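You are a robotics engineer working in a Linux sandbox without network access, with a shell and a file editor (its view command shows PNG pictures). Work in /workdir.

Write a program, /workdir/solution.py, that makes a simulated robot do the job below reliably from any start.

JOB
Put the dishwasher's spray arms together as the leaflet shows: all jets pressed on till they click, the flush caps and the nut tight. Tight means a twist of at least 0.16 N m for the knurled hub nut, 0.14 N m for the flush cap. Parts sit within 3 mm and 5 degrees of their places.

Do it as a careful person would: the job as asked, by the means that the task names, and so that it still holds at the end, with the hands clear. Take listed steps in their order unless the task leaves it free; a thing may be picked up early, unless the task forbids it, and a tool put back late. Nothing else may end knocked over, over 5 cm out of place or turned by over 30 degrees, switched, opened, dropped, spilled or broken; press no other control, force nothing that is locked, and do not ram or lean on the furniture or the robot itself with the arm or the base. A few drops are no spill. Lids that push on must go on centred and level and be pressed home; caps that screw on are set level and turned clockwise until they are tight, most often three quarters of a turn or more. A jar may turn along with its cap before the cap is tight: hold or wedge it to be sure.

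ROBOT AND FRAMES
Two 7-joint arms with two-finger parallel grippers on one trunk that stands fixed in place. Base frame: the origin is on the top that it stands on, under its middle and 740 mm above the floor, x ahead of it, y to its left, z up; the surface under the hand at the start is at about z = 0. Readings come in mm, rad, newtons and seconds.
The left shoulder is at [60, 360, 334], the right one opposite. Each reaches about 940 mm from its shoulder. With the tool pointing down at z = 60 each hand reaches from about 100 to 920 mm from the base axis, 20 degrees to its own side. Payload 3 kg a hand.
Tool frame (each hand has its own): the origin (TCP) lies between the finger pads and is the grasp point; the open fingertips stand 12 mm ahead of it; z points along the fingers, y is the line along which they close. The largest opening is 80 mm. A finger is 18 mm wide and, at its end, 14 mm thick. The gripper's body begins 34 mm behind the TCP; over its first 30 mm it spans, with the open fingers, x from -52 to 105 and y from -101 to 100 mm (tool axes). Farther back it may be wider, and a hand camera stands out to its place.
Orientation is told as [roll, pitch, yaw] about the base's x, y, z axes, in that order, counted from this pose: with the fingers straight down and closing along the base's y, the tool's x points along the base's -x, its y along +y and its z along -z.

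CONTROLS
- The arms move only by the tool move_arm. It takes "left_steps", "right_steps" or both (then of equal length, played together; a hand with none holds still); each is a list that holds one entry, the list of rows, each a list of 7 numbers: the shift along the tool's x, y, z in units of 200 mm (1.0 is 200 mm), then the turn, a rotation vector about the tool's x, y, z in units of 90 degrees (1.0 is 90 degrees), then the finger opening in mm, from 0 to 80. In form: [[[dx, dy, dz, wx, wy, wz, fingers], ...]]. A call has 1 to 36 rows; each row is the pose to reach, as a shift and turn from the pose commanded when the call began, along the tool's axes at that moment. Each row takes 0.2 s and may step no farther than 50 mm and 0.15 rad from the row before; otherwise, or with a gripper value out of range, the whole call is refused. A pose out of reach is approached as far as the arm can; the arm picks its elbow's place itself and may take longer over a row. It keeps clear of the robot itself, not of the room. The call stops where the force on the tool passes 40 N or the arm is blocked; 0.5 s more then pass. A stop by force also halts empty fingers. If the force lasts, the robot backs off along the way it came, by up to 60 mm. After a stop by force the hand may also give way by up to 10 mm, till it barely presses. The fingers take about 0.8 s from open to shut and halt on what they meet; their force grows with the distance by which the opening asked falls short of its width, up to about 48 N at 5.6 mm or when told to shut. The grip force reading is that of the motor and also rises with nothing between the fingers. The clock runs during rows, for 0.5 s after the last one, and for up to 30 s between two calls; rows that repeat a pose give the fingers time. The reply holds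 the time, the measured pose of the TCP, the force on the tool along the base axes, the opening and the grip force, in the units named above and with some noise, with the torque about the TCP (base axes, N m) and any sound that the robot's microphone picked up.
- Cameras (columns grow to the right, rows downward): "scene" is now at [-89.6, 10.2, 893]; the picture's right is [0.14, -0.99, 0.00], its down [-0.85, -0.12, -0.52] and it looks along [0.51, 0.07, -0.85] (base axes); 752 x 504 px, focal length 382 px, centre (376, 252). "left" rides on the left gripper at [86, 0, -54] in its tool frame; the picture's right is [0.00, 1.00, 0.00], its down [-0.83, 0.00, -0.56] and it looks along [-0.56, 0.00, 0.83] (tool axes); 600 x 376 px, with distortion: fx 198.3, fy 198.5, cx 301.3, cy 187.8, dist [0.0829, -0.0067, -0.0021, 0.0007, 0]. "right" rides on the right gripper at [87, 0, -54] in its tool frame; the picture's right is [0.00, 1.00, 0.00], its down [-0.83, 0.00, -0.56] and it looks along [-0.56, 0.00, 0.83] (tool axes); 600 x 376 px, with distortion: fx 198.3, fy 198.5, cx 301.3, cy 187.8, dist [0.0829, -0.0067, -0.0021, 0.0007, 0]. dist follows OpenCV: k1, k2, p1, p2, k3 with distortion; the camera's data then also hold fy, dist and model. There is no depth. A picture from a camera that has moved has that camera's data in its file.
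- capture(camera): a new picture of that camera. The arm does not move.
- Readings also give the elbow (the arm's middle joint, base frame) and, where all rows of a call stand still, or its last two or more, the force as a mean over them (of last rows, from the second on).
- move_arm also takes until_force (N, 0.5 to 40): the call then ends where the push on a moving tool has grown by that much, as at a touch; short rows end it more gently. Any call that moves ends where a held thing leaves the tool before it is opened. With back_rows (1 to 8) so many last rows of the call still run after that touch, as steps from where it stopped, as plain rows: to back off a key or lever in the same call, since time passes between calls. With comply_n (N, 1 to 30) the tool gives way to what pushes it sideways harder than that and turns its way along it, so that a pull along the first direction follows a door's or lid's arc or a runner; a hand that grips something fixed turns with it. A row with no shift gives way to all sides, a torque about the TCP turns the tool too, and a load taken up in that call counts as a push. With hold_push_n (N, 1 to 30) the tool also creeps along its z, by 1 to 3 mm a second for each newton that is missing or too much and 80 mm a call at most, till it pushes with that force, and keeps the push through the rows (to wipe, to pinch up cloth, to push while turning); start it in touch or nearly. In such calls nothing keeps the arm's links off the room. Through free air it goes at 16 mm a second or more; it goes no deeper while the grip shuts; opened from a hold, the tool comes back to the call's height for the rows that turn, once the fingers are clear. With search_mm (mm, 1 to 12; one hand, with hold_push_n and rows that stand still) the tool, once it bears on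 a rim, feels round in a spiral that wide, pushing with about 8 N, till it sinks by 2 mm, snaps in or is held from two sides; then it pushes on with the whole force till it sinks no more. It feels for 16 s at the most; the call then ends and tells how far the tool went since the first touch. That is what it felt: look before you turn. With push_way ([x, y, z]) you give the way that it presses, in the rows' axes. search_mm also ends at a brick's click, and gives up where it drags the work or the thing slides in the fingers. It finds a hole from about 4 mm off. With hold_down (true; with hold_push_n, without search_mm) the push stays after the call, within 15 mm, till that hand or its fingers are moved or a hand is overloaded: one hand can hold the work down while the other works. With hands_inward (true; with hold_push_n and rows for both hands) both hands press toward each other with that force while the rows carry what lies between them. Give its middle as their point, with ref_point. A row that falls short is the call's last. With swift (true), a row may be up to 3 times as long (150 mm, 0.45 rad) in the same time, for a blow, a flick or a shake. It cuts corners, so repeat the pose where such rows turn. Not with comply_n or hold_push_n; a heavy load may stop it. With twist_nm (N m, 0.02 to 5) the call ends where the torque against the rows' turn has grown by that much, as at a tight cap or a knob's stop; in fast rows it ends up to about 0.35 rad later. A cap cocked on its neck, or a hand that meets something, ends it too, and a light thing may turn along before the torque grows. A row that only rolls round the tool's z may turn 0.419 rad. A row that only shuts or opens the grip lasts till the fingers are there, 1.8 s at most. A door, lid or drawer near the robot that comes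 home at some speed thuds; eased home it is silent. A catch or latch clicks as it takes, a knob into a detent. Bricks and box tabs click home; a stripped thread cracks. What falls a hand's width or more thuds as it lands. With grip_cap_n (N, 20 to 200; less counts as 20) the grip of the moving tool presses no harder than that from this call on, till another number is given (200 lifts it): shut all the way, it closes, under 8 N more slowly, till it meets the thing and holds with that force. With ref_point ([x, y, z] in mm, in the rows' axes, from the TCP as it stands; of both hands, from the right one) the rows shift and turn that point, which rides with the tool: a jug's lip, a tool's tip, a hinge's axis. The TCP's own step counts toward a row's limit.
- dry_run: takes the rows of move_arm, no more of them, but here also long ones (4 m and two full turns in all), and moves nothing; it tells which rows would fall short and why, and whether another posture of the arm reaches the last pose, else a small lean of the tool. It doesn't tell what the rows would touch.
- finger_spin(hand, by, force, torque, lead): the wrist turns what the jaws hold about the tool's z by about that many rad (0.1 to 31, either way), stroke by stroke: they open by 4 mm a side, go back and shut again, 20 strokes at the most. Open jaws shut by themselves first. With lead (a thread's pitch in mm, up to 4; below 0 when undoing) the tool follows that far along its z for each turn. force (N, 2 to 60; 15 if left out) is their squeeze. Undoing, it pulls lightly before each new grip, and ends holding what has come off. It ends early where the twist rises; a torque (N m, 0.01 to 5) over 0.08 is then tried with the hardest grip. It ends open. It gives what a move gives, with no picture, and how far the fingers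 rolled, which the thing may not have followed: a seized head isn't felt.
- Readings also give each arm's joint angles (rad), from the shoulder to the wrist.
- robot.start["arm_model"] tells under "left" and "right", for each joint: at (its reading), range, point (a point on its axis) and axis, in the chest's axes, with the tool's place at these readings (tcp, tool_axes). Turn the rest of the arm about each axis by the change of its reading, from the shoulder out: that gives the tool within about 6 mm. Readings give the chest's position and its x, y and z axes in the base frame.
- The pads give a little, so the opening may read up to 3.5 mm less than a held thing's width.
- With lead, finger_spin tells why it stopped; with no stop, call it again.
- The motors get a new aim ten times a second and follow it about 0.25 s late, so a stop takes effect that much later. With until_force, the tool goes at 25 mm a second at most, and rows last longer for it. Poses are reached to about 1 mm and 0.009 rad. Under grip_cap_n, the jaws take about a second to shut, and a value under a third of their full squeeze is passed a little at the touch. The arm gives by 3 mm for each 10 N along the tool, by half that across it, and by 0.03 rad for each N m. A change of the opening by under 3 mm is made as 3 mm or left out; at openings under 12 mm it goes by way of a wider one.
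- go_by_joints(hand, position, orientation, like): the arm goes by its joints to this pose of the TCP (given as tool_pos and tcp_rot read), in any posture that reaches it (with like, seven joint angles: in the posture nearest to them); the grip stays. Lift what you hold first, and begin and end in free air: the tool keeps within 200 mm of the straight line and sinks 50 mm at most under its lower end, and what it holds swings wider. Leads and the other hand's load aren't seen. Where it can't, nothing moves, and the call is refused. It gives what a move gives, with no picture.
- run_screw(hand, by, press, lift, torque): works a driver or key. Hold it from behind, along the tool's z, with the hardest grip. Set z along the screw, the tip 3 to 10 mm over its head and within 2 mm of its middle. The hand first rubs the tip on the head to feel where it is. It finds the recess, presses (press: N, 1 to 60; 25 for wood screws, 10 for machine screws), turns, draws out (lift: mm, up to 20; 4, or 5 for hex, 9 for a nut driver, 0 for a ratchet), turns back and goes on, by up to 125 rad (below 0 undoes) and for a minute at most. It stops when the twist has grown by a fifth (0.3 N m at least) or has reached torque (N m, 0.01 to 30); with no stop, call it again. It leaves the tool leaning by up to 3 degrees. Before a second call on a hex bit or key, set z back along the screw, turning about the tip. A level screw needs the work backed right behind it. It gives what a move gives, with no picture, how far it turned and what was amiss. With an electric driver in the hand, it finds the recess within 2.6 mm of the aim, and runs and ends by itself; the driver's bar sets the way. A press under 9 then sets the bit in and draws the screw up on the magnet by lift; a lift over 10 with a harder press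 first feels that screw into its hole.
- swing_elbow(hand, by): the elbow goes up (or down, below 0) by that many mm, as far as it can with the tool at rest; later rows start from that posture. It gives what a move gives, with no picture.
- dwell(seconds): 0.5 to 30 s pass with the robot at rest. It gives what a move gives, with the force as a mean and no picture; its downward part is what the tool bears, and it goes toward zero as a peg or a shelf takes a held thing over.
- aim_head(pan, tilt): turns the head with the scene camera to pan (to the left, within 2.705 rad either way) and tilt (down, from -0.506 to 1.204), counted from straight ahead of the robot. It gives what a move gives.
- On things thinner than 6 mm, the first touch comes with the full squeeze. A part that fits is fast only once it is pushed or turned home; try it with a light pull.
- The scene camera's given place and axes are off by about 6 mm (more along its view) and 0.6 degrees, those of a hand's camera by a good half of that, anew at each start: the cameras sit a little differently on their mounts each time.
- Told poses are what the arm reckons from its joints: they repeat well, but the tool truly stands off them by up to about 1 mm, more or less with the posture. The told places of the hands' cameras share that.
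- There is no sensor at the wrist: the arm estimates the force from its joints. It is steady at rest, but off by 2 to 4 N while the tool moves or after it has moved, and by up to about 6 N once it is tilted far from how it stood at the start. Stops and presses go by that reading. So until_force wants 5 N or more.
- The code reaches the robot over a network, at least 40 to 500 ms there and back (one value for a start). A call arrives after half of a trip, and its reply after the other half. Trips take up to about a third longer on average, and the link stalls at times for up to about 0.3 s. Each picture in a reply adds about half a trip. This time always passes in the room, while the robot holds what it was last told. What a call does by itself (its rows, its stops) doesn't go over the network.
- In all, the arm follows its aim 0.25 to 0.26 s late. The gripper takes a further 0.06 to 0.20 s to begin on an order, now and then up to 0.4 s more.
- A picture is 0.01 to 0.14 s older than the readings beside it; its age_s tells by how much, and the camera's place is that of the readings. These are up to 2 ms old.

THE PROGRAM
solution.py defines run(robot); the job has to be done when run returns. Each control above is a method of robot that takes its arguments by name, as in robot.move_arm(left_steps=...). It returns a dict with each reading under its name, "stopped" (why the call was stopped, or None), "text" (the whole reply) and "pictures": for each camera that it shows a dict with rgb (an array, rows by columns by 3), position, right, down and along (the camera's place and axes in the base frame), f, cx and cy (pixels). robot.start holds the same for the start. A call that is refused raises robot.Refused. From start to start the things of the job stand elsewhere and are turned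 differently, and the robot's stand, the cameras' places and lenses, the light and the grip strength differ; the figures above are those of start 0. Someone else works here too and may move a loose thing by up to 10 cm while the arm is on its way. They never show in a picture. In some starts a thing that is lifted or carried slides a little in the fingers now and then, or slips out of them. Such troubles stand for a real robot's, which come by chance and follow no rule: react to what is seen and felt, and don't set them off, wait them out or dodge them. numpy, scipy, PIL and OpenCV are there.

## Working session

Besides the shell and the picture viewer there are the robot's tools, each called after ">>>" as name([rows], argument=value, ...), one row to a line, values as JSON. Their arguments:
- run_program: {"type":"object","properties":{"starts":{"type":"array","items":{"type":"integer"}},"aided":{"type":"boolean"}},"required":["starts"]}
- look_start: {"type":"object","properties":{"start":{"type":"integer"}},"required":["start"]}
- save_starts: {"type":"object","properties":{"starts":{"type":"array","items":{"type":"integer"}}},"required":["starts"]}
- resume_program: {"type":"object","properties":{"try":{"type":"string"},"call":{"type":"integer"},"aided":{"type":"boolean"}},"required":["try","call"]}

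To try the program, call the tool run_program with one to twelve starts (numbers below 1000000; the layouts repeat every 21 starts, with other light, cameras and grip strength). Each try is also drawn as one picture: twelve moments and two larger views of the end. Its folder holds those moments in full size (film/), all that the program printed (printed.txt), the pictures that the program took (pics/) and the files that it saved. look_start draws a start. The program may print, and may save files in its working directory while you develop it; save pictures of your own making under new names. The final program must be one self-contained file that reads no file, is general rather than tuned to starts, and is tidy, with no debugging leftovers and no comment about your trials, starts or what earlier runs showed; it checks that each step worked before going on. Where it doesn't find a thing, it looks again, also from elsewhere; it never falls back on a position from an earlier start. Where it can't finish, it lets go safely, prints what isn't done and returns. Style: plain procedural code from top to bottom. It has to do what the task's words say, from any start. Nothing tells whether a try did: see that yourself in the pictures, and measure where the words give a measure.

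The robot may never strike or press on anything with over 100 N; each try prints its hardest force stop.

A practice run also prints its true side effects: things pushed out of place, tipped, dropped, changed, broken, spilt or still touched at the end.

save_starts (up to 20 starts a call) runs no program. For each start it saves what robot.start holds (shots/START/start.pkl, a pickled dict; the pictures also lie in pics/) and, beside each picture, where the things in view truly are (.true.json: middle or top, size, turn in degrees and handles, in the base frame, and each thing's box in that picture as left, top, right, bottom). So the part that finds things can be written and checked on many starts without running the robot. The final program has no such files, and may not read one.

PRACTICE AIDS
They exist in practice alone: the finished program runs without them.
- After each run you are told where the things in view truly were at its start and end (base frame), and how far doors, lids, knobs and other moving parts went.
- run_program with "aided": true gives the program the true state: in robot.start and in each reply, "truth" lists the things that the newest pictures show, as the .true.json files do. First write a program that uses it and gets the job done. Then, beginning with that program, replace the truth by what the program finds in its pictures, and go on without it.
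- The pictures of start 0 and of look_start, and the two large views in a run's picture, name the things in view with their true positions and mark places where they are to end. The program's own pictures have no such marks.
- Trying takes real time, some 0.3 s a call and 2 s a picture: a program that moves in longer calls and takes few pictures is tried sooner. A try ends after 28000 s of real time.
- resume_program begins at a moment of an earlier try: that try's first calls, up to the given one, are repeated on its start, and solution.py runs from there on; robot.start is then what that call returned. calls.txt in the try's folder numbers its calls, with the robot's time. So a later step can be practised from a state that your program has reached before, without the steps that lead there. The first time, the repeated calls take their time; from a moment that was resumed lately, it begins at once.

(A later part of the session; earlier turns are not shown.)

>>> run_program(starts=[116,117,118,119,120,121,122,123,124,125,130,134], aided=true)

```text
start 116: the program ran to its end; ended at 3028 s after 1555 calls; force stops 0; side effects: none; picture: runs/042_start116/film.png
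truly, at the start (base frame, mm): wash arm middle [471.0, 68.0, 34.0], turned -92.0 degrees; hub seal middle [336.0, -308.0, 14.0], turned -89.0 degrees; rinse arm middle [446.0, -229.0, 15.0], turned -89.0 degrees; bearing washer middle [390.0, -307.0, 14.0], turned -89.0 degrees; knurled hub nut middle [448.0, -306.0, 11.0], turned -89.0 degrees; blue wash jet middle [325.0, 460.0, 13.0], turned -90.0 degrees; blue wash jet middle [437.0, 382.0, 13.0], turned 104.0 degrees; blue wash jet middle [383.0, 460.0, 13.0], turned -90.0 degrees; blue wash jet middle [370.0, 317.0, 9.0], turned 82.0 degrees; blue wash jet middle [440.0, 460.0, 13.0], turned -90.0 degrees; blue wash jet middle [533.0, 409.0, 13.0], turned -171.0 degrees; flush cap middle [508.0, -305.0, 11.0], turned -89.0 degrees; flush cap middle [566.0, -304.0, 11.0], turned -89.0 degrees; red rinse jet middle [498.0, 460.0, 13.0], turned -90.0 degrees; white rinse jet middle [554.0, 297.0, 9.0], turned -125.0 degrees; white rinse jet middle [555.0, 460.0, 13.0], turned -90.0 degrees
truly, at the end (base frame, mm): wash arm middle [466.0, 62.0, 34.0], turned -93.0 degrees; rinse arm middle [467.0, 62.0, 43.0], turned -94.0 degrees; bearing washer middle [467.0, 62.0, 50.0], turned -94.0 degrees; knurled hub nut middle [466.0, 62.0, 59.0], turned -88.0 degrees; blue wash jet middle [460.0, -50.0, 29.0], turned -91.0 degrees; blue wash jet middle [463.0, -8.0, 29.0], turned 104.0 degrees; blue wash jet middle [458.0, -92.0, 29.0], turned -91.0 degrees; blue wash jet middle [475.0, 216.0, 29.0], turned 170.0 degrees; blue wash jet middle [470.0, 132.0, 29.0], turned -91.0 degrees; blue wash jet middle [472.0, 174.0, 29.0], turned -172.0 degrees; flush cap middle [455.0, -146.0, 27.0], turned -148.0 degrees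; flush cap middle [477.0, 270.0, 27.0], turned -89.0 degrees; red rinse jet middle [591.0, 54.0, 56.0], turned -90.0 degrees; white rinse jet middle [539.0, 57.0, 56.0], turned -123.0 degrees; white rinse jet middle [395.0, 67.0, 56.0], turned -137.0 degrees; red rinse jet middle [343.0, 70.0, 56.0], turned -167.0 degrees
truly, parts that move: salad spinner lid turns from 0 (shut) to 105 (open) degrees: -0 at the start, -0 to -0 on the way, -0 at the end; salad spinner basket turns from 0 (shut) to 360 (open) degrees: -0 at the start, -0 to -0 on the way, -0 at the end
press on the blue jet at 154 mm: the grip missed the blue jet
put on the hub seal: the hub seal slipped out of the fingers
put on the hub seal: it is not in its place
put on the hub seal: no loose hub seal is to be seen
put on the hub seal: the fingers shut on no hub seal
put on the hub seal: the grip missed the hub seal
put on the rinse arm: the rinse arm slipped out of the fingers
press on the white jet at -72 mm: the white jet slipped out of the fingers
The spray arms are assembled.

start 117: the program ran to its end; ended at 1575 s after 1087 calls; force stops 1, the hardest at 40 N; side effects: none; picture: runs/042_start117/film.png
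truly, at the start (base frame, mm): wash arm middle [492.0, 120.0, 34.0], turned -91.0 degrees; hub seal middle [361.0, -264.0, 14.0], turned -87.0 degrees; rinse arm middle [469.0, -182.0, 15.0], turned -87.0 degrees; bearing washer middle [415.0, -261.0, 14.0], turned -87.0 degrees; knurled hub nut middle [473.0, -259.0, 11.0], turned -87.0 degrees; blue wash jet middle [325.0, 510.0, 13.0], turned -90.0 degrees; blue wash jet middle [394.0, 459.0, 13.0], turned 30.0 degrees; blue wash jet middle [382.0, 510.0, 13.0], turned -90.0 degrees; blue wash jet middle [576.0, 271.0, 9.0], turned -134.0 degrees; blue wash jet middle [440.0, 510.0, 13.0], turned -90.0 degrees; blue wash jet middle [440.0, 440.0, 13.0], turned -90.0 degrees; flush cap middle [533.0, -256.0, 11.0], turned -87.0 degrees; flush cap middle [591.0, -253.0, 11.0], turned -87.0 degrees; red rinse jet middle [497.0, 510.0, 13.0], turned -90.0 degrees; white rinse jet middle [335.0, 366.0, 9.0], turned 175.0 degrees; white rinse jet middle [555.0, 510.0, 13.0], turned -90.0 degrees
truly, at the end (base frame, mm): wash arm middle [492.0, 120.0, 34.0], turned -90.0 degrees; hub seal middle [492.0, 119.0, 30.0], turned -86.0 degrees; rinse arm middle [492.0, 120.0, 43.0], turned -91.0 degrees; bearing washer middle [492.0, 120.0, 50.0], turned -90.0 degrees; knurled hub nut middle [492.0, 120.0, 59.0], turned -89.0 degrees; blue wash jet middle [492.0, 190.0, 29.0], turned -87.0 degrees; blue wash jet middle [492.0, 232.0, 29.0], turned 32.0 degrees; blue wash jet middle [492.0, 50.0, 29.0], turned -88.0 degrees; blue wash jet middle [491.0, 274.0, 29.0], turned 154.0 degrees; blue wash jet middle [493.0, 8.0, 29.0], turned -89.0 degrees; blue wash jet middle [493.0, -34.0, 29.0], turned -88.0 degrees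; flush cap middle [493.0, -88.0, 27.0], turned -84.0 degrees; flush cap middle [491.0, 328.0, 27.0], turned -84.0 degrees; red rinse jet middle [616.0, 119.0, 56.0], turned -90.0 degrees; white rinse jet middle [420.0, 120.0, 56.0], turned -97.0 degrees; white rinse jet middle [564.0, 119.0, 56.0], turned -91.0 degrees
press on the blue jet at -154 mm: the blue jet is no longer where it was seen
press on the blue jet at 154 mm: the blue jet slipped out of the fingers
put on the rinse arm: the rinse arm slipped out of the fingers
put on the rinse arm: it is not in its place
press on the white jet at -72 mm: the grip missed the white jet
The spray arms are assembled.

start 118: the program ran to its end; ended at 1937 s after 1009 calls; force stops 0; side effects: none; picture: runs/042_start118/film.png
truly, at the start (base frame, mm): wash arm middle [425.0, 9.0, 34.0], turned -95.0 degrees; hub seal middle [377.0, -372.0, 14.0], turned -89.0 degrees; rinse arm middle [487.0, -293.0, 15.0], turned -89.0 degrees; bearing washer middle [431.0, -371.0, 14.0], turned -89.0 degrees; knurled hub nut middle [489.0, -370.0, 11.0], turned -89.0 degrees; blue wash jet middle [339.0, 413.0, 13.0], turned -88.0 degrees; blue wash jet middle [407.0, 348.0, 13.0], turned 157.0 degrees; blue wash jet middle [396.0, 415.0, 13.0], turned -88.0 degrees; blue wash jet middle [455.0, 281.0, 9.0], turned 146.0 degrees; blue wash jet middle [453.0, 418.0, 13.0], turned -88.0 degrees; blue wash jet middle [597.0, 252.0, 9.0], turned -11.0 degrees; flush cap middle [549.0, -368.0, 11.0], turned -89.0 degrees; flush cap middle [607.0, -367.0, 11.0], turned -89.0 degrees; red rinse jet middle [511.0, 420.0, 13.0], turned -88.0 degrees; white rinse jet middle [558.0, 225.0, 9.0], turned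 116.0 degrees; white rinse jet middle [568.0, 423.0, 13.0], turned -88.0 degrees
truly, at the end (base frame, mm): wash arm middle [406.0, 45.0, 34.0], turned -112.0 degrees; hub seal middle [407.0, 44.0, 30.0], turned -109.0 degrees; rinse arm middle [298.0, -66.0, 11.0], turned 179.0 degrees; bearing washer middle [139.0, -165.0, 6.0], turned 77.0 degrees; knurled hub nut middle [126.0, -198.0, 11.0], turned -165.0 degrees; blue wash jet middle [380.0, -20.0, 29.0], turned -105.0 degrees; blue wash jet middle [348.0, -98.0, 29.0], turned 139.0 degrees; blue wash jet middle [364.0, -59.0, 29.0], turned -104.0 degrees; blue wash jet middle [432.0, 109.0, 29.0], turned -140.0 degrees; blue wash jet middle [448.0, 148.0, 29.0], turned -104.0 degrees; blue wash jet middle [464.0, 187.0, 29.0], turned -28.0 degrees; flush cap middle [328.0, -148.0, 27.0], turned -164.0 degrees; flush cap middle [484.0, 237.0, 27.0], turned -105.0 degrees; red rinse jet middle [511.0, 420.0, 13.0], turned -88.0 degrees; white rinse jet middle [558.0, 225.0, 9.0], turned 116.0 degrees; white rinse jet middle [568.0, 423.0, 13.0], turned -88.0 degrees
press on the blue jet at 70 mm: the grip missed the blue jet
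put on the hub seal: the hub seal does not go on
put on the rinse arm: the rinse arm slipped out of the fingers
put on the rinse arm: it is not in its place
put on the rinse arm: the grip missed the rinse arm
put on the rinse arm: the grip missed the rinse arm
put on the rinse arm: the grip missed the rinse arm
put on the rinse arm: the grip missed the rinse arm
put on the rinse arm: the grip missed the rinse arm
put on the rinse arm: the grip missed the rinse arm
put on the rinse arm: the grip missed the rinse arm
put on the rinse arm: the grip missed the rinse arm
Not done: put on the rinse arm; put on the washer; put on the hub nut; tighten the hub nut; press on the white

start 119: the program ran to its end; ended at 316 s after 200 calls; force stops 0; side effects: none; picture: runs/042_start119/film.png
truly, at the start (base frame, mm): wash arm middle [464.0, 110.0, 34.0], turned -87.0 degrees; hub seal middle [345.0, -273.0, 14.0], turned -90.0 degrees; rinse arm middle [457.0, -196.0, 15.0], turned -90.0 degrees; bearing washer middle [399.0, -273.0, 14.0], turned -90.0 degrees; knurled hub nut middle [457.0, -273.0, 11.0], turned -90.0 degrees; blue wash jet middle [330.0, 538.0, 13.0], turned -88.0 degrees; blue wash jet middle [327.0, 431.0, 13.0], turned 144.0 degrees; blue wash jet middle [387.0, 539.0, 13.0], turned -88.0 degrees; blue wash jet middle [580.0, 307.0, 9.0], turned 178.0 degrees; blue wash jet middle [445.0, 541.0, 13.0], turned -88.0 degrees; blue wash jet middle [444.0, 444.0, 13.0], turned 24.0 degrees; flush cap middle [517.0, -273.0, 11.0], turned -90.0 degrees; flush cap middle [575.0, -274.0, 11.0], turned -90.0 degrees; red rinse jet middle [502.0, 543.0, 13.0], turned -88.0 degrees; white rinse jet middle [365.0, 379.0, 9.0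], turned -89.0 degrees; white rinse jet middle [560.0, 545.0, 13.0], turned -88.0 degrees
truly, at the end (base frame, mm): wash arm middle [464.0, 110.0, 34.0], turned -87.0 degrees; hub seal middle [345.0, -273.0, 14.0], turned -90.0 degrees; rinse arm middle [457.0, -196.0, 15.0], turned -90.0 degrees; bearing washer middle [399.0, -273.0, 14.0], turned -90.0 degrees; knurled hub nut middle [457.0, -273.0, 11.0], turned -90.0 degrees; blue wash jet middle [330.0, 538.0, 13.0], turned -88.0 degrees; blue wash jet middle [327.0, 431.0, 13.0], turned 144.0 degrees; blue wash jet middle [387.0, 539.0, 13.0], turned -88.0 degrees; blue wash jet middle [580.0, 307.0, 9.0], turned 178.0 degrees; blue wash jet middle [445.0, 541.0, 13.0], turned -88.0 degrees; blue wash jet middle [444.0, 444.0, 13.0], turned 24.0 degrees; flush cap middle [517.0, -273.0, 11.0], turned -90.0 degrees; flush cap middle [575.0, -274.0, 11.0], turned -90.0 degrees; red rinse jet middle [502.0, 543.0, 13.0], turned -88.0 degrees; white rinse jet middle [365.0, 379.0, 9.0], turned -89.0 degrees; white rinse jet middle [560.0, 545.0, 13.0], turned -88.0 degrees
truly, parts that move: burger press plunger slides from 0 (shut) to 85 (open) mm: -0 at the start, -0 to -0 on the way, -0 at the end
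calibrate the left camera: the views of the wash arm do not agree
calibrate the left camera: the views of the wash arm do not agree
calibrate the left camera: the views of the wash arm do not agree
calibrate the left camera: the views of the wash arm do not agree
calibrate the left camera: the views of the wash arm do not agree
calibrate the left camera: the views of the wash arm do not agree
calibrate the left camera: the views of the wash arm do not agree
calibrate the left camera: the views of the wash arm do not agree
calibrate the left camera: the views of the wash arm do not agree
calibrate the left camera: the views of the wash arm do not agree
Not done: calibrate the left camera; press on the blue jet at -154 mm; press on the blue jet at -112 mm; press

start 120: the program ran to its end; ended at 1672 s after 1254 calls; force stops 0; side effects: none; picture: runs/042_start120/film.png
truly, at the start (base frame, mm): wash arm middle [447.0, 17.0, 34.0], turned -95.0 degrees; hub seal middle [328.0, -360.0, 14.0], turned -90.0 degrees; rinse arm middle [440.0, -283.0, 15.0], turned -90.0 degrees; bearing washer middle [382.0, -360.0, 14.0], turned -90.0 degrees; knurled hub nut middle [440.0, -360.0, 11.0], turned -90.0 degrees; blue wash jet middle [325.0, 410.0, 13.0], turned -90.0 degrees; blue wash jet middle [440.0, 278.0, 9.0], turned 170.0 degrees; blue wash jet middle [382.0, 410.0, 13.0], turned -90.0 degrees; blue wash jet middle [421.0, 356.0, 13.0], turned -69.0 degrees; blue wash jet middle [440.0, 410.0, 13.0], turned -90.0 degrees; blue wash jet middle [574.0, 230.0, 9.0], turned 60.0 degrees; flush cap middle [500.0, -360.0, 11.0], turned -90.0 degrees; flush cap middle [558.0, -360.0, 11.0], turned -90.0 degrees; red rinse jet middle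 [497.0, 410.0, 13.0], turned -90.0 degrees; white rinse jet middle [532.0, 279.0, 9.0], turned -16.0 degrees; white rinse jet middle [555.0, 410.0, 13.0], turned -90.0 degrees
truly, at the end (base frame, mm): wash arm middle [442.0, 21.0, 34.0], turned -94.0 degrees; rinse arm middle [442.0, 21.0, 43.0], turned -93.0 degrees; bearing washer middle [442.0, 22.0, 50.0], turned -89.0 degrees; knurled hub nut middle [442.0, 21.0, 59.0], turned -88.0 degrees; blue wash jet middle [447.0, 91.0, 29.0], turned -88.0 degrees; blue wash jet middle [450.0, 133.0, 29.0], turned -99.0 degrees; blue wash jet middle [437.0, -48.0, 29.0], turned -88.0 degrees; blue wash jet middle [431.0, -132.0, 29.0], turned -67.0 degrees; blue wash jet middle [434.0, -90.0, 29.0], turned -89.0 degrees; blue wash jet middle [453.0, 175.0, 29.0], turned 62.0 degrees; flush cap middle [428.0, -186.0, 27.0], turned -104.0 degrees; flush cap middle [457.0, 229.0, 27.0], turned -89.0 degrees; red rinse jet middle [318.0, 29.0, 56.0], turned -90.0 degrees; white rinse jet middle [514.0, 17.0, 56.0], turned 74.0 degrees; white rinse jet middle [370.0, 26.0, 56.0], turned -90.0 degrees; red rinse jet middle [566.0, 14.0, 56.0], turned -29.0 degrees
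press on the blue jet at 112 mm: the grip missed the blue jet
press on the blue jet at 154 mm: the blue jet is no longer where it was seen
press on the blue jet at 154 mm: no loose blue jet is to be seen
press on the blue jet at 154 mm: no loose blue jet is to be seen
put on the rinse arm: the rinse arm slipped out of the fingers
press on the white jet at 72 mm: the grip missed the white jet
The spray arms are assembled.

start 121: the program ran to its end; ended at 1253 s after 892 calls; force stops 0; side effects: none; picture: runs/042_start121/film.png
truly, at the start (base frame, mm): wash arm middle [457.0, 16.0, 34.0], turned -90.0 degrees; hub seal middle [360.0, -371.0, 14.0], turned -90.0 degrees; rinse arm middle [472.0, -294.0, 15.0], turned -90.0 degrees; bearing washer middle [414.0, -371.0, 14.0], turned -90.0 degrees; knurled hub nut middle [472.0, -371.0, 11.0], turned -90.0 degrees; blue wash jet middle [352.0, 430.0, 13.0], turned -83.0 degrees; blue wash jet middle [531.0, 151.0, 9.0], turned -10.0 degrees; blue wash jet middle [409.0, 437.0, 13.0], turned -83.0 degrees; blue wash jet middle [386.0, 353.0, 13.0], turned -83.0 degrees; blue wash jet middle [466.0, 445.0, 13.0], turned -83.0 degrees; blue wash jet middle [432.0, 280.0, 9.0], turned -70.0 degrees; flush cap middle [532.0, -372.0, 11.0], turned -90.0 degrees; flush cap middle [590.0, -372.0, 11.0], turned -90.0 degrees; red rinse jet middle [523.0, 452.0, 13.0], turned -83.0 degrees; white rinse jet middle [593.0, 220.0, 9.0], turned 15.0 degrees; white rinse jet middle [580.0, 459.0, 13.0], turned -83.0 degrees
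truly, at the end (base frame, mm): wash arm middle [452.0, 21.0, 34.0], turned -90.0 degrees; rinse arm middle [452.0, 21.0, 43.0], turned 91.0 degrees; bearing washer middle [452.0, 21.0, 50.0], turned -89.0 degrees; knurled hub nut middle [452.0, 21.0, 59.0], turned -91.0 degrees; blue wash jet middle [452.0, 175.0, 29.0], turned -76.0 degrees; blue wash jet middle [452.0, -49.0, 29.0], turned -9.0 degrees; blue wash jet middle [452.0, 133.0, 29.0], turned -83.0 degrees; blue wash jet middle [452.0, -133.0, 29.0], turned -82.0 degrees; blue wash jet middle [452.0, 91.0, 29.0], turned -82.0 degrees; blue wash jet middle [452.0, -91.0, 29.0], turned -70.0 degrees; flush cap middle [452.0, -187.0, 27.0], turned -91.0 degrees; flush cap middle [452.0, 229.0, 27.0], turned -90.0 degrees; red rinse jet middle [576.0, 22.0, 56.0], turned -81.0 degrees; white rinse jet middle [524.0, 22.0, 56.0], turned 15.0 degrees; white rinse jet middle [380.0, 20.0, 56.0], turned -82.0 degrees; red rinse jet middle [328.0, 19.0, 56.0], turned 119.0 degrees
press on the blue jet at 154 mm: the blue jet slipped out of the fingers
put on the rinse arm: the rinse arm slipped out of the fingers
The spray arms are assembled.

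start 122: the program ran to its end; ended at 890 s after 636 calls; force stops 0; side effects: none; picture: runs/042_start122/film.png
truly, at the start (base frame, mm): wash arm middle [492.0, 114.0, 34.0], turned -89.0 degrees; hub seal middle [344.0, -257.0, 14.0], turned -93.0 degrees; rinse arm middle [460.0, -186.0, 15.0], turned -93.0 degrees; bearing washer middle [398.0, -260.0, 14.0], turned -93.0 degrees; knurled hub nut middle [456.0, -263.0, 11.0], turned -93.0 degrees; blue wash jet middle [321.0, 536.0, 13.0], turned -92.0 degrees; blue wash jet middle [540.0, 455.0, 13.0], turned -126.0 degrees; blue wash jet middle [378.0, 533.0, 13.0], turned -92.0 degrees; blue wash jet middle [356.0, 374.0, 9.0], turned 176.0 degrees; blue wash jet middle [436.0, 531.0, 13.0], turned -92.0 degrees; blue wash jet middle [496.0, 452.0, 13.0], turned 80.0 degrees; flush cap middle [516.0, -267.0, 11.0], turned -93.0 degrees; flush cap middle [574.0, -270.0, 11.0], turned -93.0 degrees; red rinse jet middle [493.0, 529.0, 13.0], turned -92.0 degrees; white rinse jet middle [589.0, 260.0, 9.0], turned -91.0 degrees; white rinse jet middle [550.0, 527.0, 13.0], turned -92.0 degrees
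truly, at the end (base frame, mm): wash arm middle [489.0, 117.0, 34.0], turned -91.0 degrees; hub seal middle [489.0, 117.0, 30.0], turned -104.0 degrees; rinse arm middle [489.0, 118.0, 53.0], turned 81.0 degrees; bearing washer middle [398.0, -260.0, 14.0], turned -93.0 degrees; knurled hub nut middle [456.0, -263.0, 11.0], turned -93.0 degrees; blue wash jet middle [493.0, 271.0, 29.0], turned -95.0 degrees; blue wash jet middle [491.0, 187.0, 29.0], turned -128.0 degrees; blue wash jet middle [486.0, -37.0, 29.0], turned -95.0 degrees; blue wash jet middle [492.0, 229.0, 29.0], turned 173.0 degrees; blue wash jet middle [487.0, 5.0, 29.0], turned -95.0 degrees; blue wash jet middle [488.0, 47.0, 29.0], turned 78.0 degrees; flush cap middle [485.0, -91.0, 27.0], turned -95.0 degrees; flush cap middle [494.0, 325.0, 27.0], turned -95.0 degrees; red rinse jet middle [493.0, 529.0, 13.0], turned -92.0 degrees; white rinse jet middle [589.0, 260.0, 9.0], turned -91.0 degrees; white rinse jet middle [550.0, 527.0, 13.0], turned -92.0 degrees
truly, parts that move: salad spinner lid turns from 0 (shut) to 105 (open) degrees: -0 at the start, -0 to -0 on the way, -0 at the end
put on the left flush cap: the flush cap is no longer where it was seen
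put on the left flush cap: the flush cap slipped out of the fingers
put on the rinse arm: the rinse arm slipped out of the fingers
put on the rinse arm: it is not in its place
put on the rinse arm: the rinse arm does not go on
while clearing the hands: the rinse arm slipped out of the fingers
put on the rinse arm: its top is 9.8 mm off the height it should have
put on the rinse arm: its top is 9.5 mm off the height it should have
put on the rinse arm: its top is 9.7 mm off the height it should have
put on the rinse arm: its top is 9.6 mm off the height it should have
put on the rinse arm: its top is 9.7 mm off the height it should have
put on the rinse arm: its top is 9.8 mm off the height it should have
put on the rinse arm: its top is 9.6 mm off the height it should have
Not done: put on the rinse arm; put on the washer; put on the hub nut; tighten the hub nut; press on the white

start 123: the program ran to its end; ended at 1622 s after 1059 calls; force stops 0; side effects: none; picture: runs/042_start123/film.png
truly, at the start (base frame, mm): wash arm middle [462.0, 121.0, 34.0], turned -95.0 degrees; hub seal middle [343.0, -269.0, 14.0], turned -91.0 degrees; rinse arm middle [456.0, -194.0, 15.0], turned -91.0 degrees; bearing washer middle [397.0, -270.0, 14.0], turned -91.0 degrees; knurled hub nut middle [455.0, -271.0, 11.0], turned -91.0 degrees; blue wash jet middle [353.0, 527.0, 13.0], turned -94.0 degrees; blue wash jet middle [467.0, 420.0, 13.0], turned 102.0 degrees; blue wash jet middle [410.0, 523.0, 13.0], turned -94.0 degrees; blue wash jet middle [341.0, 422.0, 13.0], turned -101.0 degrees; blue wash jet middle [467.0, 518.0, 13.0], turned -94.0 degrees; blue wash jet middle [563.0, 333.0, 9.0], turned 56.0 degrees; flush cap middle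 [515.0, -272.0, 11.0], turned -91.0 degrees; flush cap middle [573.0, -273.0, 11.0], turned -91.0 degrees; red rinse jet middle [525.0, 514.0, 13.0], turned -94.0 degrees; white rinse jet middle [392.0, 436.0, 13.0], turned -7.0 degrees; white rinse jet middle [582.0, 510.0, 13.0], turned -94.0 degrees
truly, at the end (base frame, mm): wash arm middle [459.0, 124.0, 34.0], turned -95.0 degrees; rinse arm middle [459.0, 124.0, 43.0], turned -96.0 degrees; bearing washer middle [460.0, 124.0, 50.0], turned -91.0 degrees; knurled hub nut middle [459.0, 124.0, 59.0], turned -90.0 degrees; blue wash jet middle [449.0, 13.0, 29.0], turned -96.0 degrees; blue wash jet middle [470.0, 236.0, 29.0], turned 101.0 degrees; blue wash jet middle [445.0, -29.0, 29.0], turned -96.0 degrees; blue wash jet middle [453.0, 54.0, 29.0], turned -101.0 degrees; blue wash jet middle [466.0, 194.0, 29.0], turned -95.0 degrees; blue wash jet middle [474.0, 277.0, 29.0], turned 56.0 degrees; flush cap middle [440.0, -83.0, 27.0], turned -90.0 degrees; flush cap middle [479.0, 331.0, 27.0], turned -68.0 degrees; red rinse jet middle [336.0, 137.0, 56.0], turned -95.0 degrees; white rinse jet middle [388.0, 131.0, 56.0], turned -8.0 degrees; white rinse jet middle [531.0, 116.0, 56.0], turned -95.0 degrees; red rinse jet middle [583.0, 111.0, 56.0], turned 160.0 degrees
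put on the left flush cap: the flush cap slipped out of the fingers
put on the rinse arm: the rinse arm slipped out of the fingers
put on the rinse arm: it is not in its place
put on the hub nut: the hub nut slipped out of the fingers
put on the hub nut: it is not in its place
The spray arms are assembled.

start 124: the program ran to its end; ended at 1379 s after 1047 calls; force stops 1, the hardest at 42 N; side effects: none; picture: runs/042_start124/film.png
truly, at the start (base frame, mm): wash arm middle [425.0, -75.0, 34.0], turned -95.0 degrees; hub seal middle [359.0, -468.0, 14.0], turned -90.0 degrees; rinse arm middle [471.0, -391.0, 15.0], turned -90.0 degrees; bearing washer middle [413.0, -468.0, 14.0], turned -90.0 degrees; knurled hub nut middle [471.0, -468.0, 11.0], turned -90.0 degrees; blue wash jet middle [319.0, 359.0, 13.0], turned -93.0 degrees; blue wash jet middle [459.0, 255.0, 13.0], turned -105.0 degrees; blue wash jet middle [376.0, 355.0, 13.0], turned -93.0 degrees; blue wash jet middle [536.0, 255.0, 13.0], turned 96.0 degrees; blue wash jet middle [433.0, 352.0, 13.0], turned -93.0 degrees; blue wash jet middle [536.0, 123.0, 9.0], turned -89.0 degrees; flush cap middle [531.0, -468.0, 11.0], turned -90.0 degrees; flush cap middle [589.0, -468.0, 11.0], turned -90.0 degrees; red rinse jet middle [491.0, 349.0, 13.0], turned -93.0 degrees; white rinse jet middle [568.0, 75.0, 9.0], turned -143.0 degrees; white rinse jet middle [548.0, 345.0, 13.0], turned -93.0 degrees
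truly, at the end (base frame, mm): wash arm middle [418.0, -78.0, 34.0], turned -97.0 degrees; rinse arm middle [418.0, -78.0, 43.0], turned -97.0 degrees; bearing washer middle [418.0, -78.0, 50.0], turned -92.0 degrees; knurled hub nut middle [418.0, -78.0, 59.0], turned -99.0 degrees; blue wash jet middle [426.0, -9.0, 29.0], turned -95.0 degrees; blue wash jet middle [401.0, -231.0, 29.0], turned 124.0 degrees; blue wash jet middle [410.0, -148.0, 29.0], turned -95.0 degrees; blue wash jet middle [431.0, 33.0, 29.0], turned 95.0 degrees; blue wash jet middle [405.0, -189.0, 29.0], turned -94.0 degrees; blue wash jet middle [436.0, 75.0, 29.0], turned -90.0 degrees; flush cap middle [394.0, -285.0, 27.0], turned -92.0 degrees; flush cap middle [442.0, 129.0, 27.0], turned -91.0 degrees; red rinse jet middle [541.0, -94.0, 56.0], turned -95.0 degrees; white rinse jet middle [489.0, -87.0, 56.0], turned -144.0 degrees; white rinse jet middle [347.0, -69.0, 56.0], turned -94.0 degrees; red rinse jet middle [295.0, -62.0, 56.0], turned -137.0 degrees
press on the blue jet at -154 mm: the blue jet slipped out of the fingers
put on the rinse arm: the rinse arm slipped out of the fingers
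The spray arms are assembled.

start 125: the program ran to its end; ended at 1555 s after 1081 calls; force stops 0; side effects: none; picture: runs/042_start125/film.png
truly, at the start (base frame, mm): wash arm middle [469.0, 126.0, 34.0], turned -86.0 degrees; hub seal middle [363.0, -264.0, 14.0], turned -91.0 degrees; rinse arm middle [477.0, -189.0, 15.0], turned -91.0 degrees; bearing washer middle [417.0, -265.0, 14.0], turned -91.0 degrees; knurled hub nut middle [475.0, -266.0, 11.0], turned -91.0 degrees; blue wash jet middle [325.0, 528.0, 13.0], turned -90.0 degrees; blue wash jet middle [493.0, 455.0, 13.0], turned -151.0 degrees; blue wash jet middle [382.0, 528.0, 13.0], turned -90.0 degrees; blue wash jet middle [575.0, 446.0, 13.0], turned 132.0 degrees; blue wash jet middle [440.0, 528.0, 13.0], turned -90.0 degrees; blue wash jet middle [340.0, 374.0, 9.0], turned 150.0 degrees; flush cap middle [535.0, -267.0, 11.0], turned -91.0 degrees; flush cap middle [593.0, -268.0, 11.0], turned -91.0 degrees; red rinse jet middle [497.0, 527.0, 13.0], turned -90.0 degrees; white rinse jet middle [581.0, 287.0, 9.0], turned 37.0 degrees; white rinse jet middle [555.0, 527.0, 13.0], turned -90.0 degrees
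truly, at the end (base frame, mm): wash arm middle [465.0, 126.0, 34.0], turned -86.0 degrees; rinse arm middle [465.0, 126.0, 43.0], turned -86.0 degrees; knurled hub nut middle [465.0, 126.0, 59.0], turned -47.0 degrees; blue wash jet middle [474.0, -27.0, 29.0], turned -91.0 degrees; blue wash jet middle [458.0, 238.0, 29.0], turned -152.0 degrees; blue wash jet middle [472.0, 15.0, 29.0], turned -98.0 degrees; blue wash jet middle [455.0, 280.0, 29.0], turned 132.0 degrees; blue wash jet middle [460.0, 196.0, 29.0], turned -105.0 degrees; blue wash jet middle [469.0, 56.0, 29.0], turned 151.0 degrees; flush cap middle [478.0, -81.0, 27.0], turned -92.0 degrees; flush cap middle [452.0, 334.0, 27.0], turned -91.0 degrees; red rinse jet middle [341.0, 118.0, 56.0], turned -123.0 degrees; white rinse jet middle [537.0, 131.0, 56.0], turned 38.0 degrees; white rinse jet middle [393.0, 121.0, 56.0], turned -89.0 degrees; red rinse jet middle [589.0, 135.0, 56.0], turned 133.0 degrees; grey jet tray middle [440.0, 492.0, 6.0], turned -90.0 degrees
press on the blue jet at -154 mm: the blue jet is no longer where it was seen
put on the rinse arm: the rinse arm slipped out of the fingers
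put on the washer: the washer slipped out of the fingers
put on the washer: it is not in its place
put on the hub nut: the hub nut slipped out of the fingers
put on the hub nut: it is not in its place
press on the red jet at -124 mm: the red jet slipped out of the fingers
The spray arms are assembled.

start 130: the program ran to its end; ended at 1684 s after 927 calls; force stops 0; side effects: none; picture: runs/042_start130/film.png
truly, at the start (base frame, mm): wash arm middle [420.0, 18.0, 34.0], turned -95.0 degrees; hub seal middle [328.0, -360.0, 14.0], turned -90.0 degrees; rinse arm middle [440.0, -283.0, 15.0], turned -90.0 degrees; bearing washer middle [382.0, -360.0, 14.0], turned -90.0 degrees; knurled hub nut middle [440.0, -360.0, 11.0], turned -90.0 degrees; blue wash jet middle [325.0, 410.0, 13.0], turned -90.0 degrees; blue wash jet middle [565.0, 217.0, 9.0], turned 13.0 degrees; blue wash jet middle [383.0, 410.0, 13.0], turned -90.0 degrees; blue wash jet middle [440.0, 317.0, 13.0], turned -81.0 degrees; blue wash jet middle [440.0, 410.0, 13.0], turned -90.0 degrees; blue wash jet middle [516.0, 241.0, 9.0], turned -167.0 degrees; flush cap middle [500.0, -360.0, 11.0], turned -90.0 degrees; flush cap middle [558.0, -360.0, 11.0], turned -90.0 degrees; red rinse jet middle [498.0, 410.0, 13.0], turned -90.0 degrees; white rinse jet middle [490.0, 313.0, 13.0], turned 22.0 degrees; white rinse jet middle [555.0, 410.0, 13.0], turned -90.0 degrees
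truly, at the end (base frame, mm): wash arm middle [418.0, 16.0, 34.0], turned -96.0 degrees; rinse arm middle [418.0, 16.0, 43.0], turned -96.0 degrees; bearing washer middle [418.0, 16.0, 50.0], turned -91.0 degrees; knurled hub nut middle [418.0, 16.0, 59.0], turned -90.0 degrees; blue wash jet middle [425.0, 86.0, 29.0], turned -90.0 degrees; blue wash jet middle [433.0, 169.0, 29.0], turned 12.0 degrees; blue wash jet middle [411.0, -54.0, 29.0], turned -91.0 degrees; blue wash jet middle [403.0, -137.0, 29.0], turned -80.0 degrees; blue wash jet middle [407.0, -95.0, 29.0], turned -89.0 degrees; blue wash jet middle [429.0, 128.0, 29.0], turned -168.0 degrees; flush cap middle [398.0, -191.0, 27.0], turned -90.0 degrees; flush cap middle [438.0, 223.0, 27.0], turned -89.0 degrees; red rinse jet middle [294.0, 30.0, 56.0], turned -90.0 degrees; white rinse jet middle [346.0, 24.0, 56.0], turned 23.0 degrees; white rinse jet middle [489.0, 8.0, 56.0], turned -90.0 degrees; red rinse jet middle [541.0, 3.0, 56.0], turned -50.0 degrees
put on the rinse arm: the rinse arm slipped out of the fingers
put on the rinse arm: it is not in its place
put on the washer: the washer slipped out of the fingers
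The spray arms are assembled.

start 134: the program ran to its end; ended at 1483 s after 1021 calls; force stops 0; side effects: none; picture: runs/042_start134/film.png
truly, at the start (base frame, mm): wash arm middle [441.0, -38.0, 34.0], turned -93.0 degrees; hub seal middle [338.0, -418.0, 14.0], turned -88.0 degrees; rinse arm middle [447.0, -337.0, 15.0], turned -88.0 degrees; bearing washer middle [392.0, -416.0, 14.0], turned -88.0 degrees; knurled hub nut middle [450.0, -414.0, 11.0], turned -88.0 degrees; blue wash jet middle [316.0, 380.0, 13.0], turned -85.0 degrees; blue wash jet middle [525.0, 183.0, 9.0], turned 20.0 degrees; blue wash jet middle [373.0, 385.0, 13.0], turned -85.0 degrees; blue wash jet middle [380.0, 292.0, 13.0], turned 132.0 degrees; blue wash jet middle [430.0, 390.0, 13.0], turned -85.0 degrees; blue wash jet middle [540.0, 226.0, 9.0], turned 9.0 degrees; flush cap middle [510.0, -412.0, 11.0], turned -88.0 degrees; flush cap middle [568.0, -410.0, 11.0], turned -88.0 degrees; red rinse jet middle [488.0, 395.0, 13.0], turned -85.0 degrees; white rinse jet middle [531.0, 303.0, 13.0], turned 160.0 degrees; white rinse jet middle [545.0, 399.0, 13.0], turned -85.0 degrees
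truly, at the end (base frame, mm): wash arm middle [442.0, -39.0, 34.0], turned -94.0 degrees; rinse arm middle [441.0, -39.0, 43.0], turned -94.0 degrees; bearing washer middle [441.0, -39.0, 50.0], turned -88.0 degrees; knurled hub nut middle [442.0, -39.0, 59.0], turned -88.0 degrees; blue wash jet middle [452.0, 114.0, 29.0], turned -86.0 degrees; blue wash jet middle [437.0, -109.0, 29.0], turned 19.0 degrees; blue wash jet middle [434.0, -151.0, 29.0], turned 99.0 degrees; blue wash jet middle [432.0, -193.0, 29.0], turned 131.0 degrees; blue wash jet middle [449.0, 73.0, 29.0], turned -86.0 degrees; blue wash jet middle [446.0, 31.0, 29.0], turned 9.0 degrees; flush cap middle [428.0, -247.0, 27.0], turned -99.0 degrees; flush cap middle [455.0, 168.0, 27.0], turned -88.0 degrees; red rinse jet middle [565.0, -47.0, 56.0], turned -88.0 degrees; white rinse jet middle [369.0, -35.0, 56.0], turned 160.0 degrees; white rinse jet middle [513.0, -44.0, 56.0], turned -85.0 degrees; red rinse jet middle [317.0, -32.0, 56.0], turned -15.0 degrees
press on the blue jet at -112 mm: the blue jet slipped out of the fingers
put on the right flush cap: the flush cap slipped out of the fingers
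put on the rinse arm: the rinse arm slipped out of the fingers
press on the red jet at 124 mm: the red jet slipped out of the fingers
The spray arms are assembled.
```

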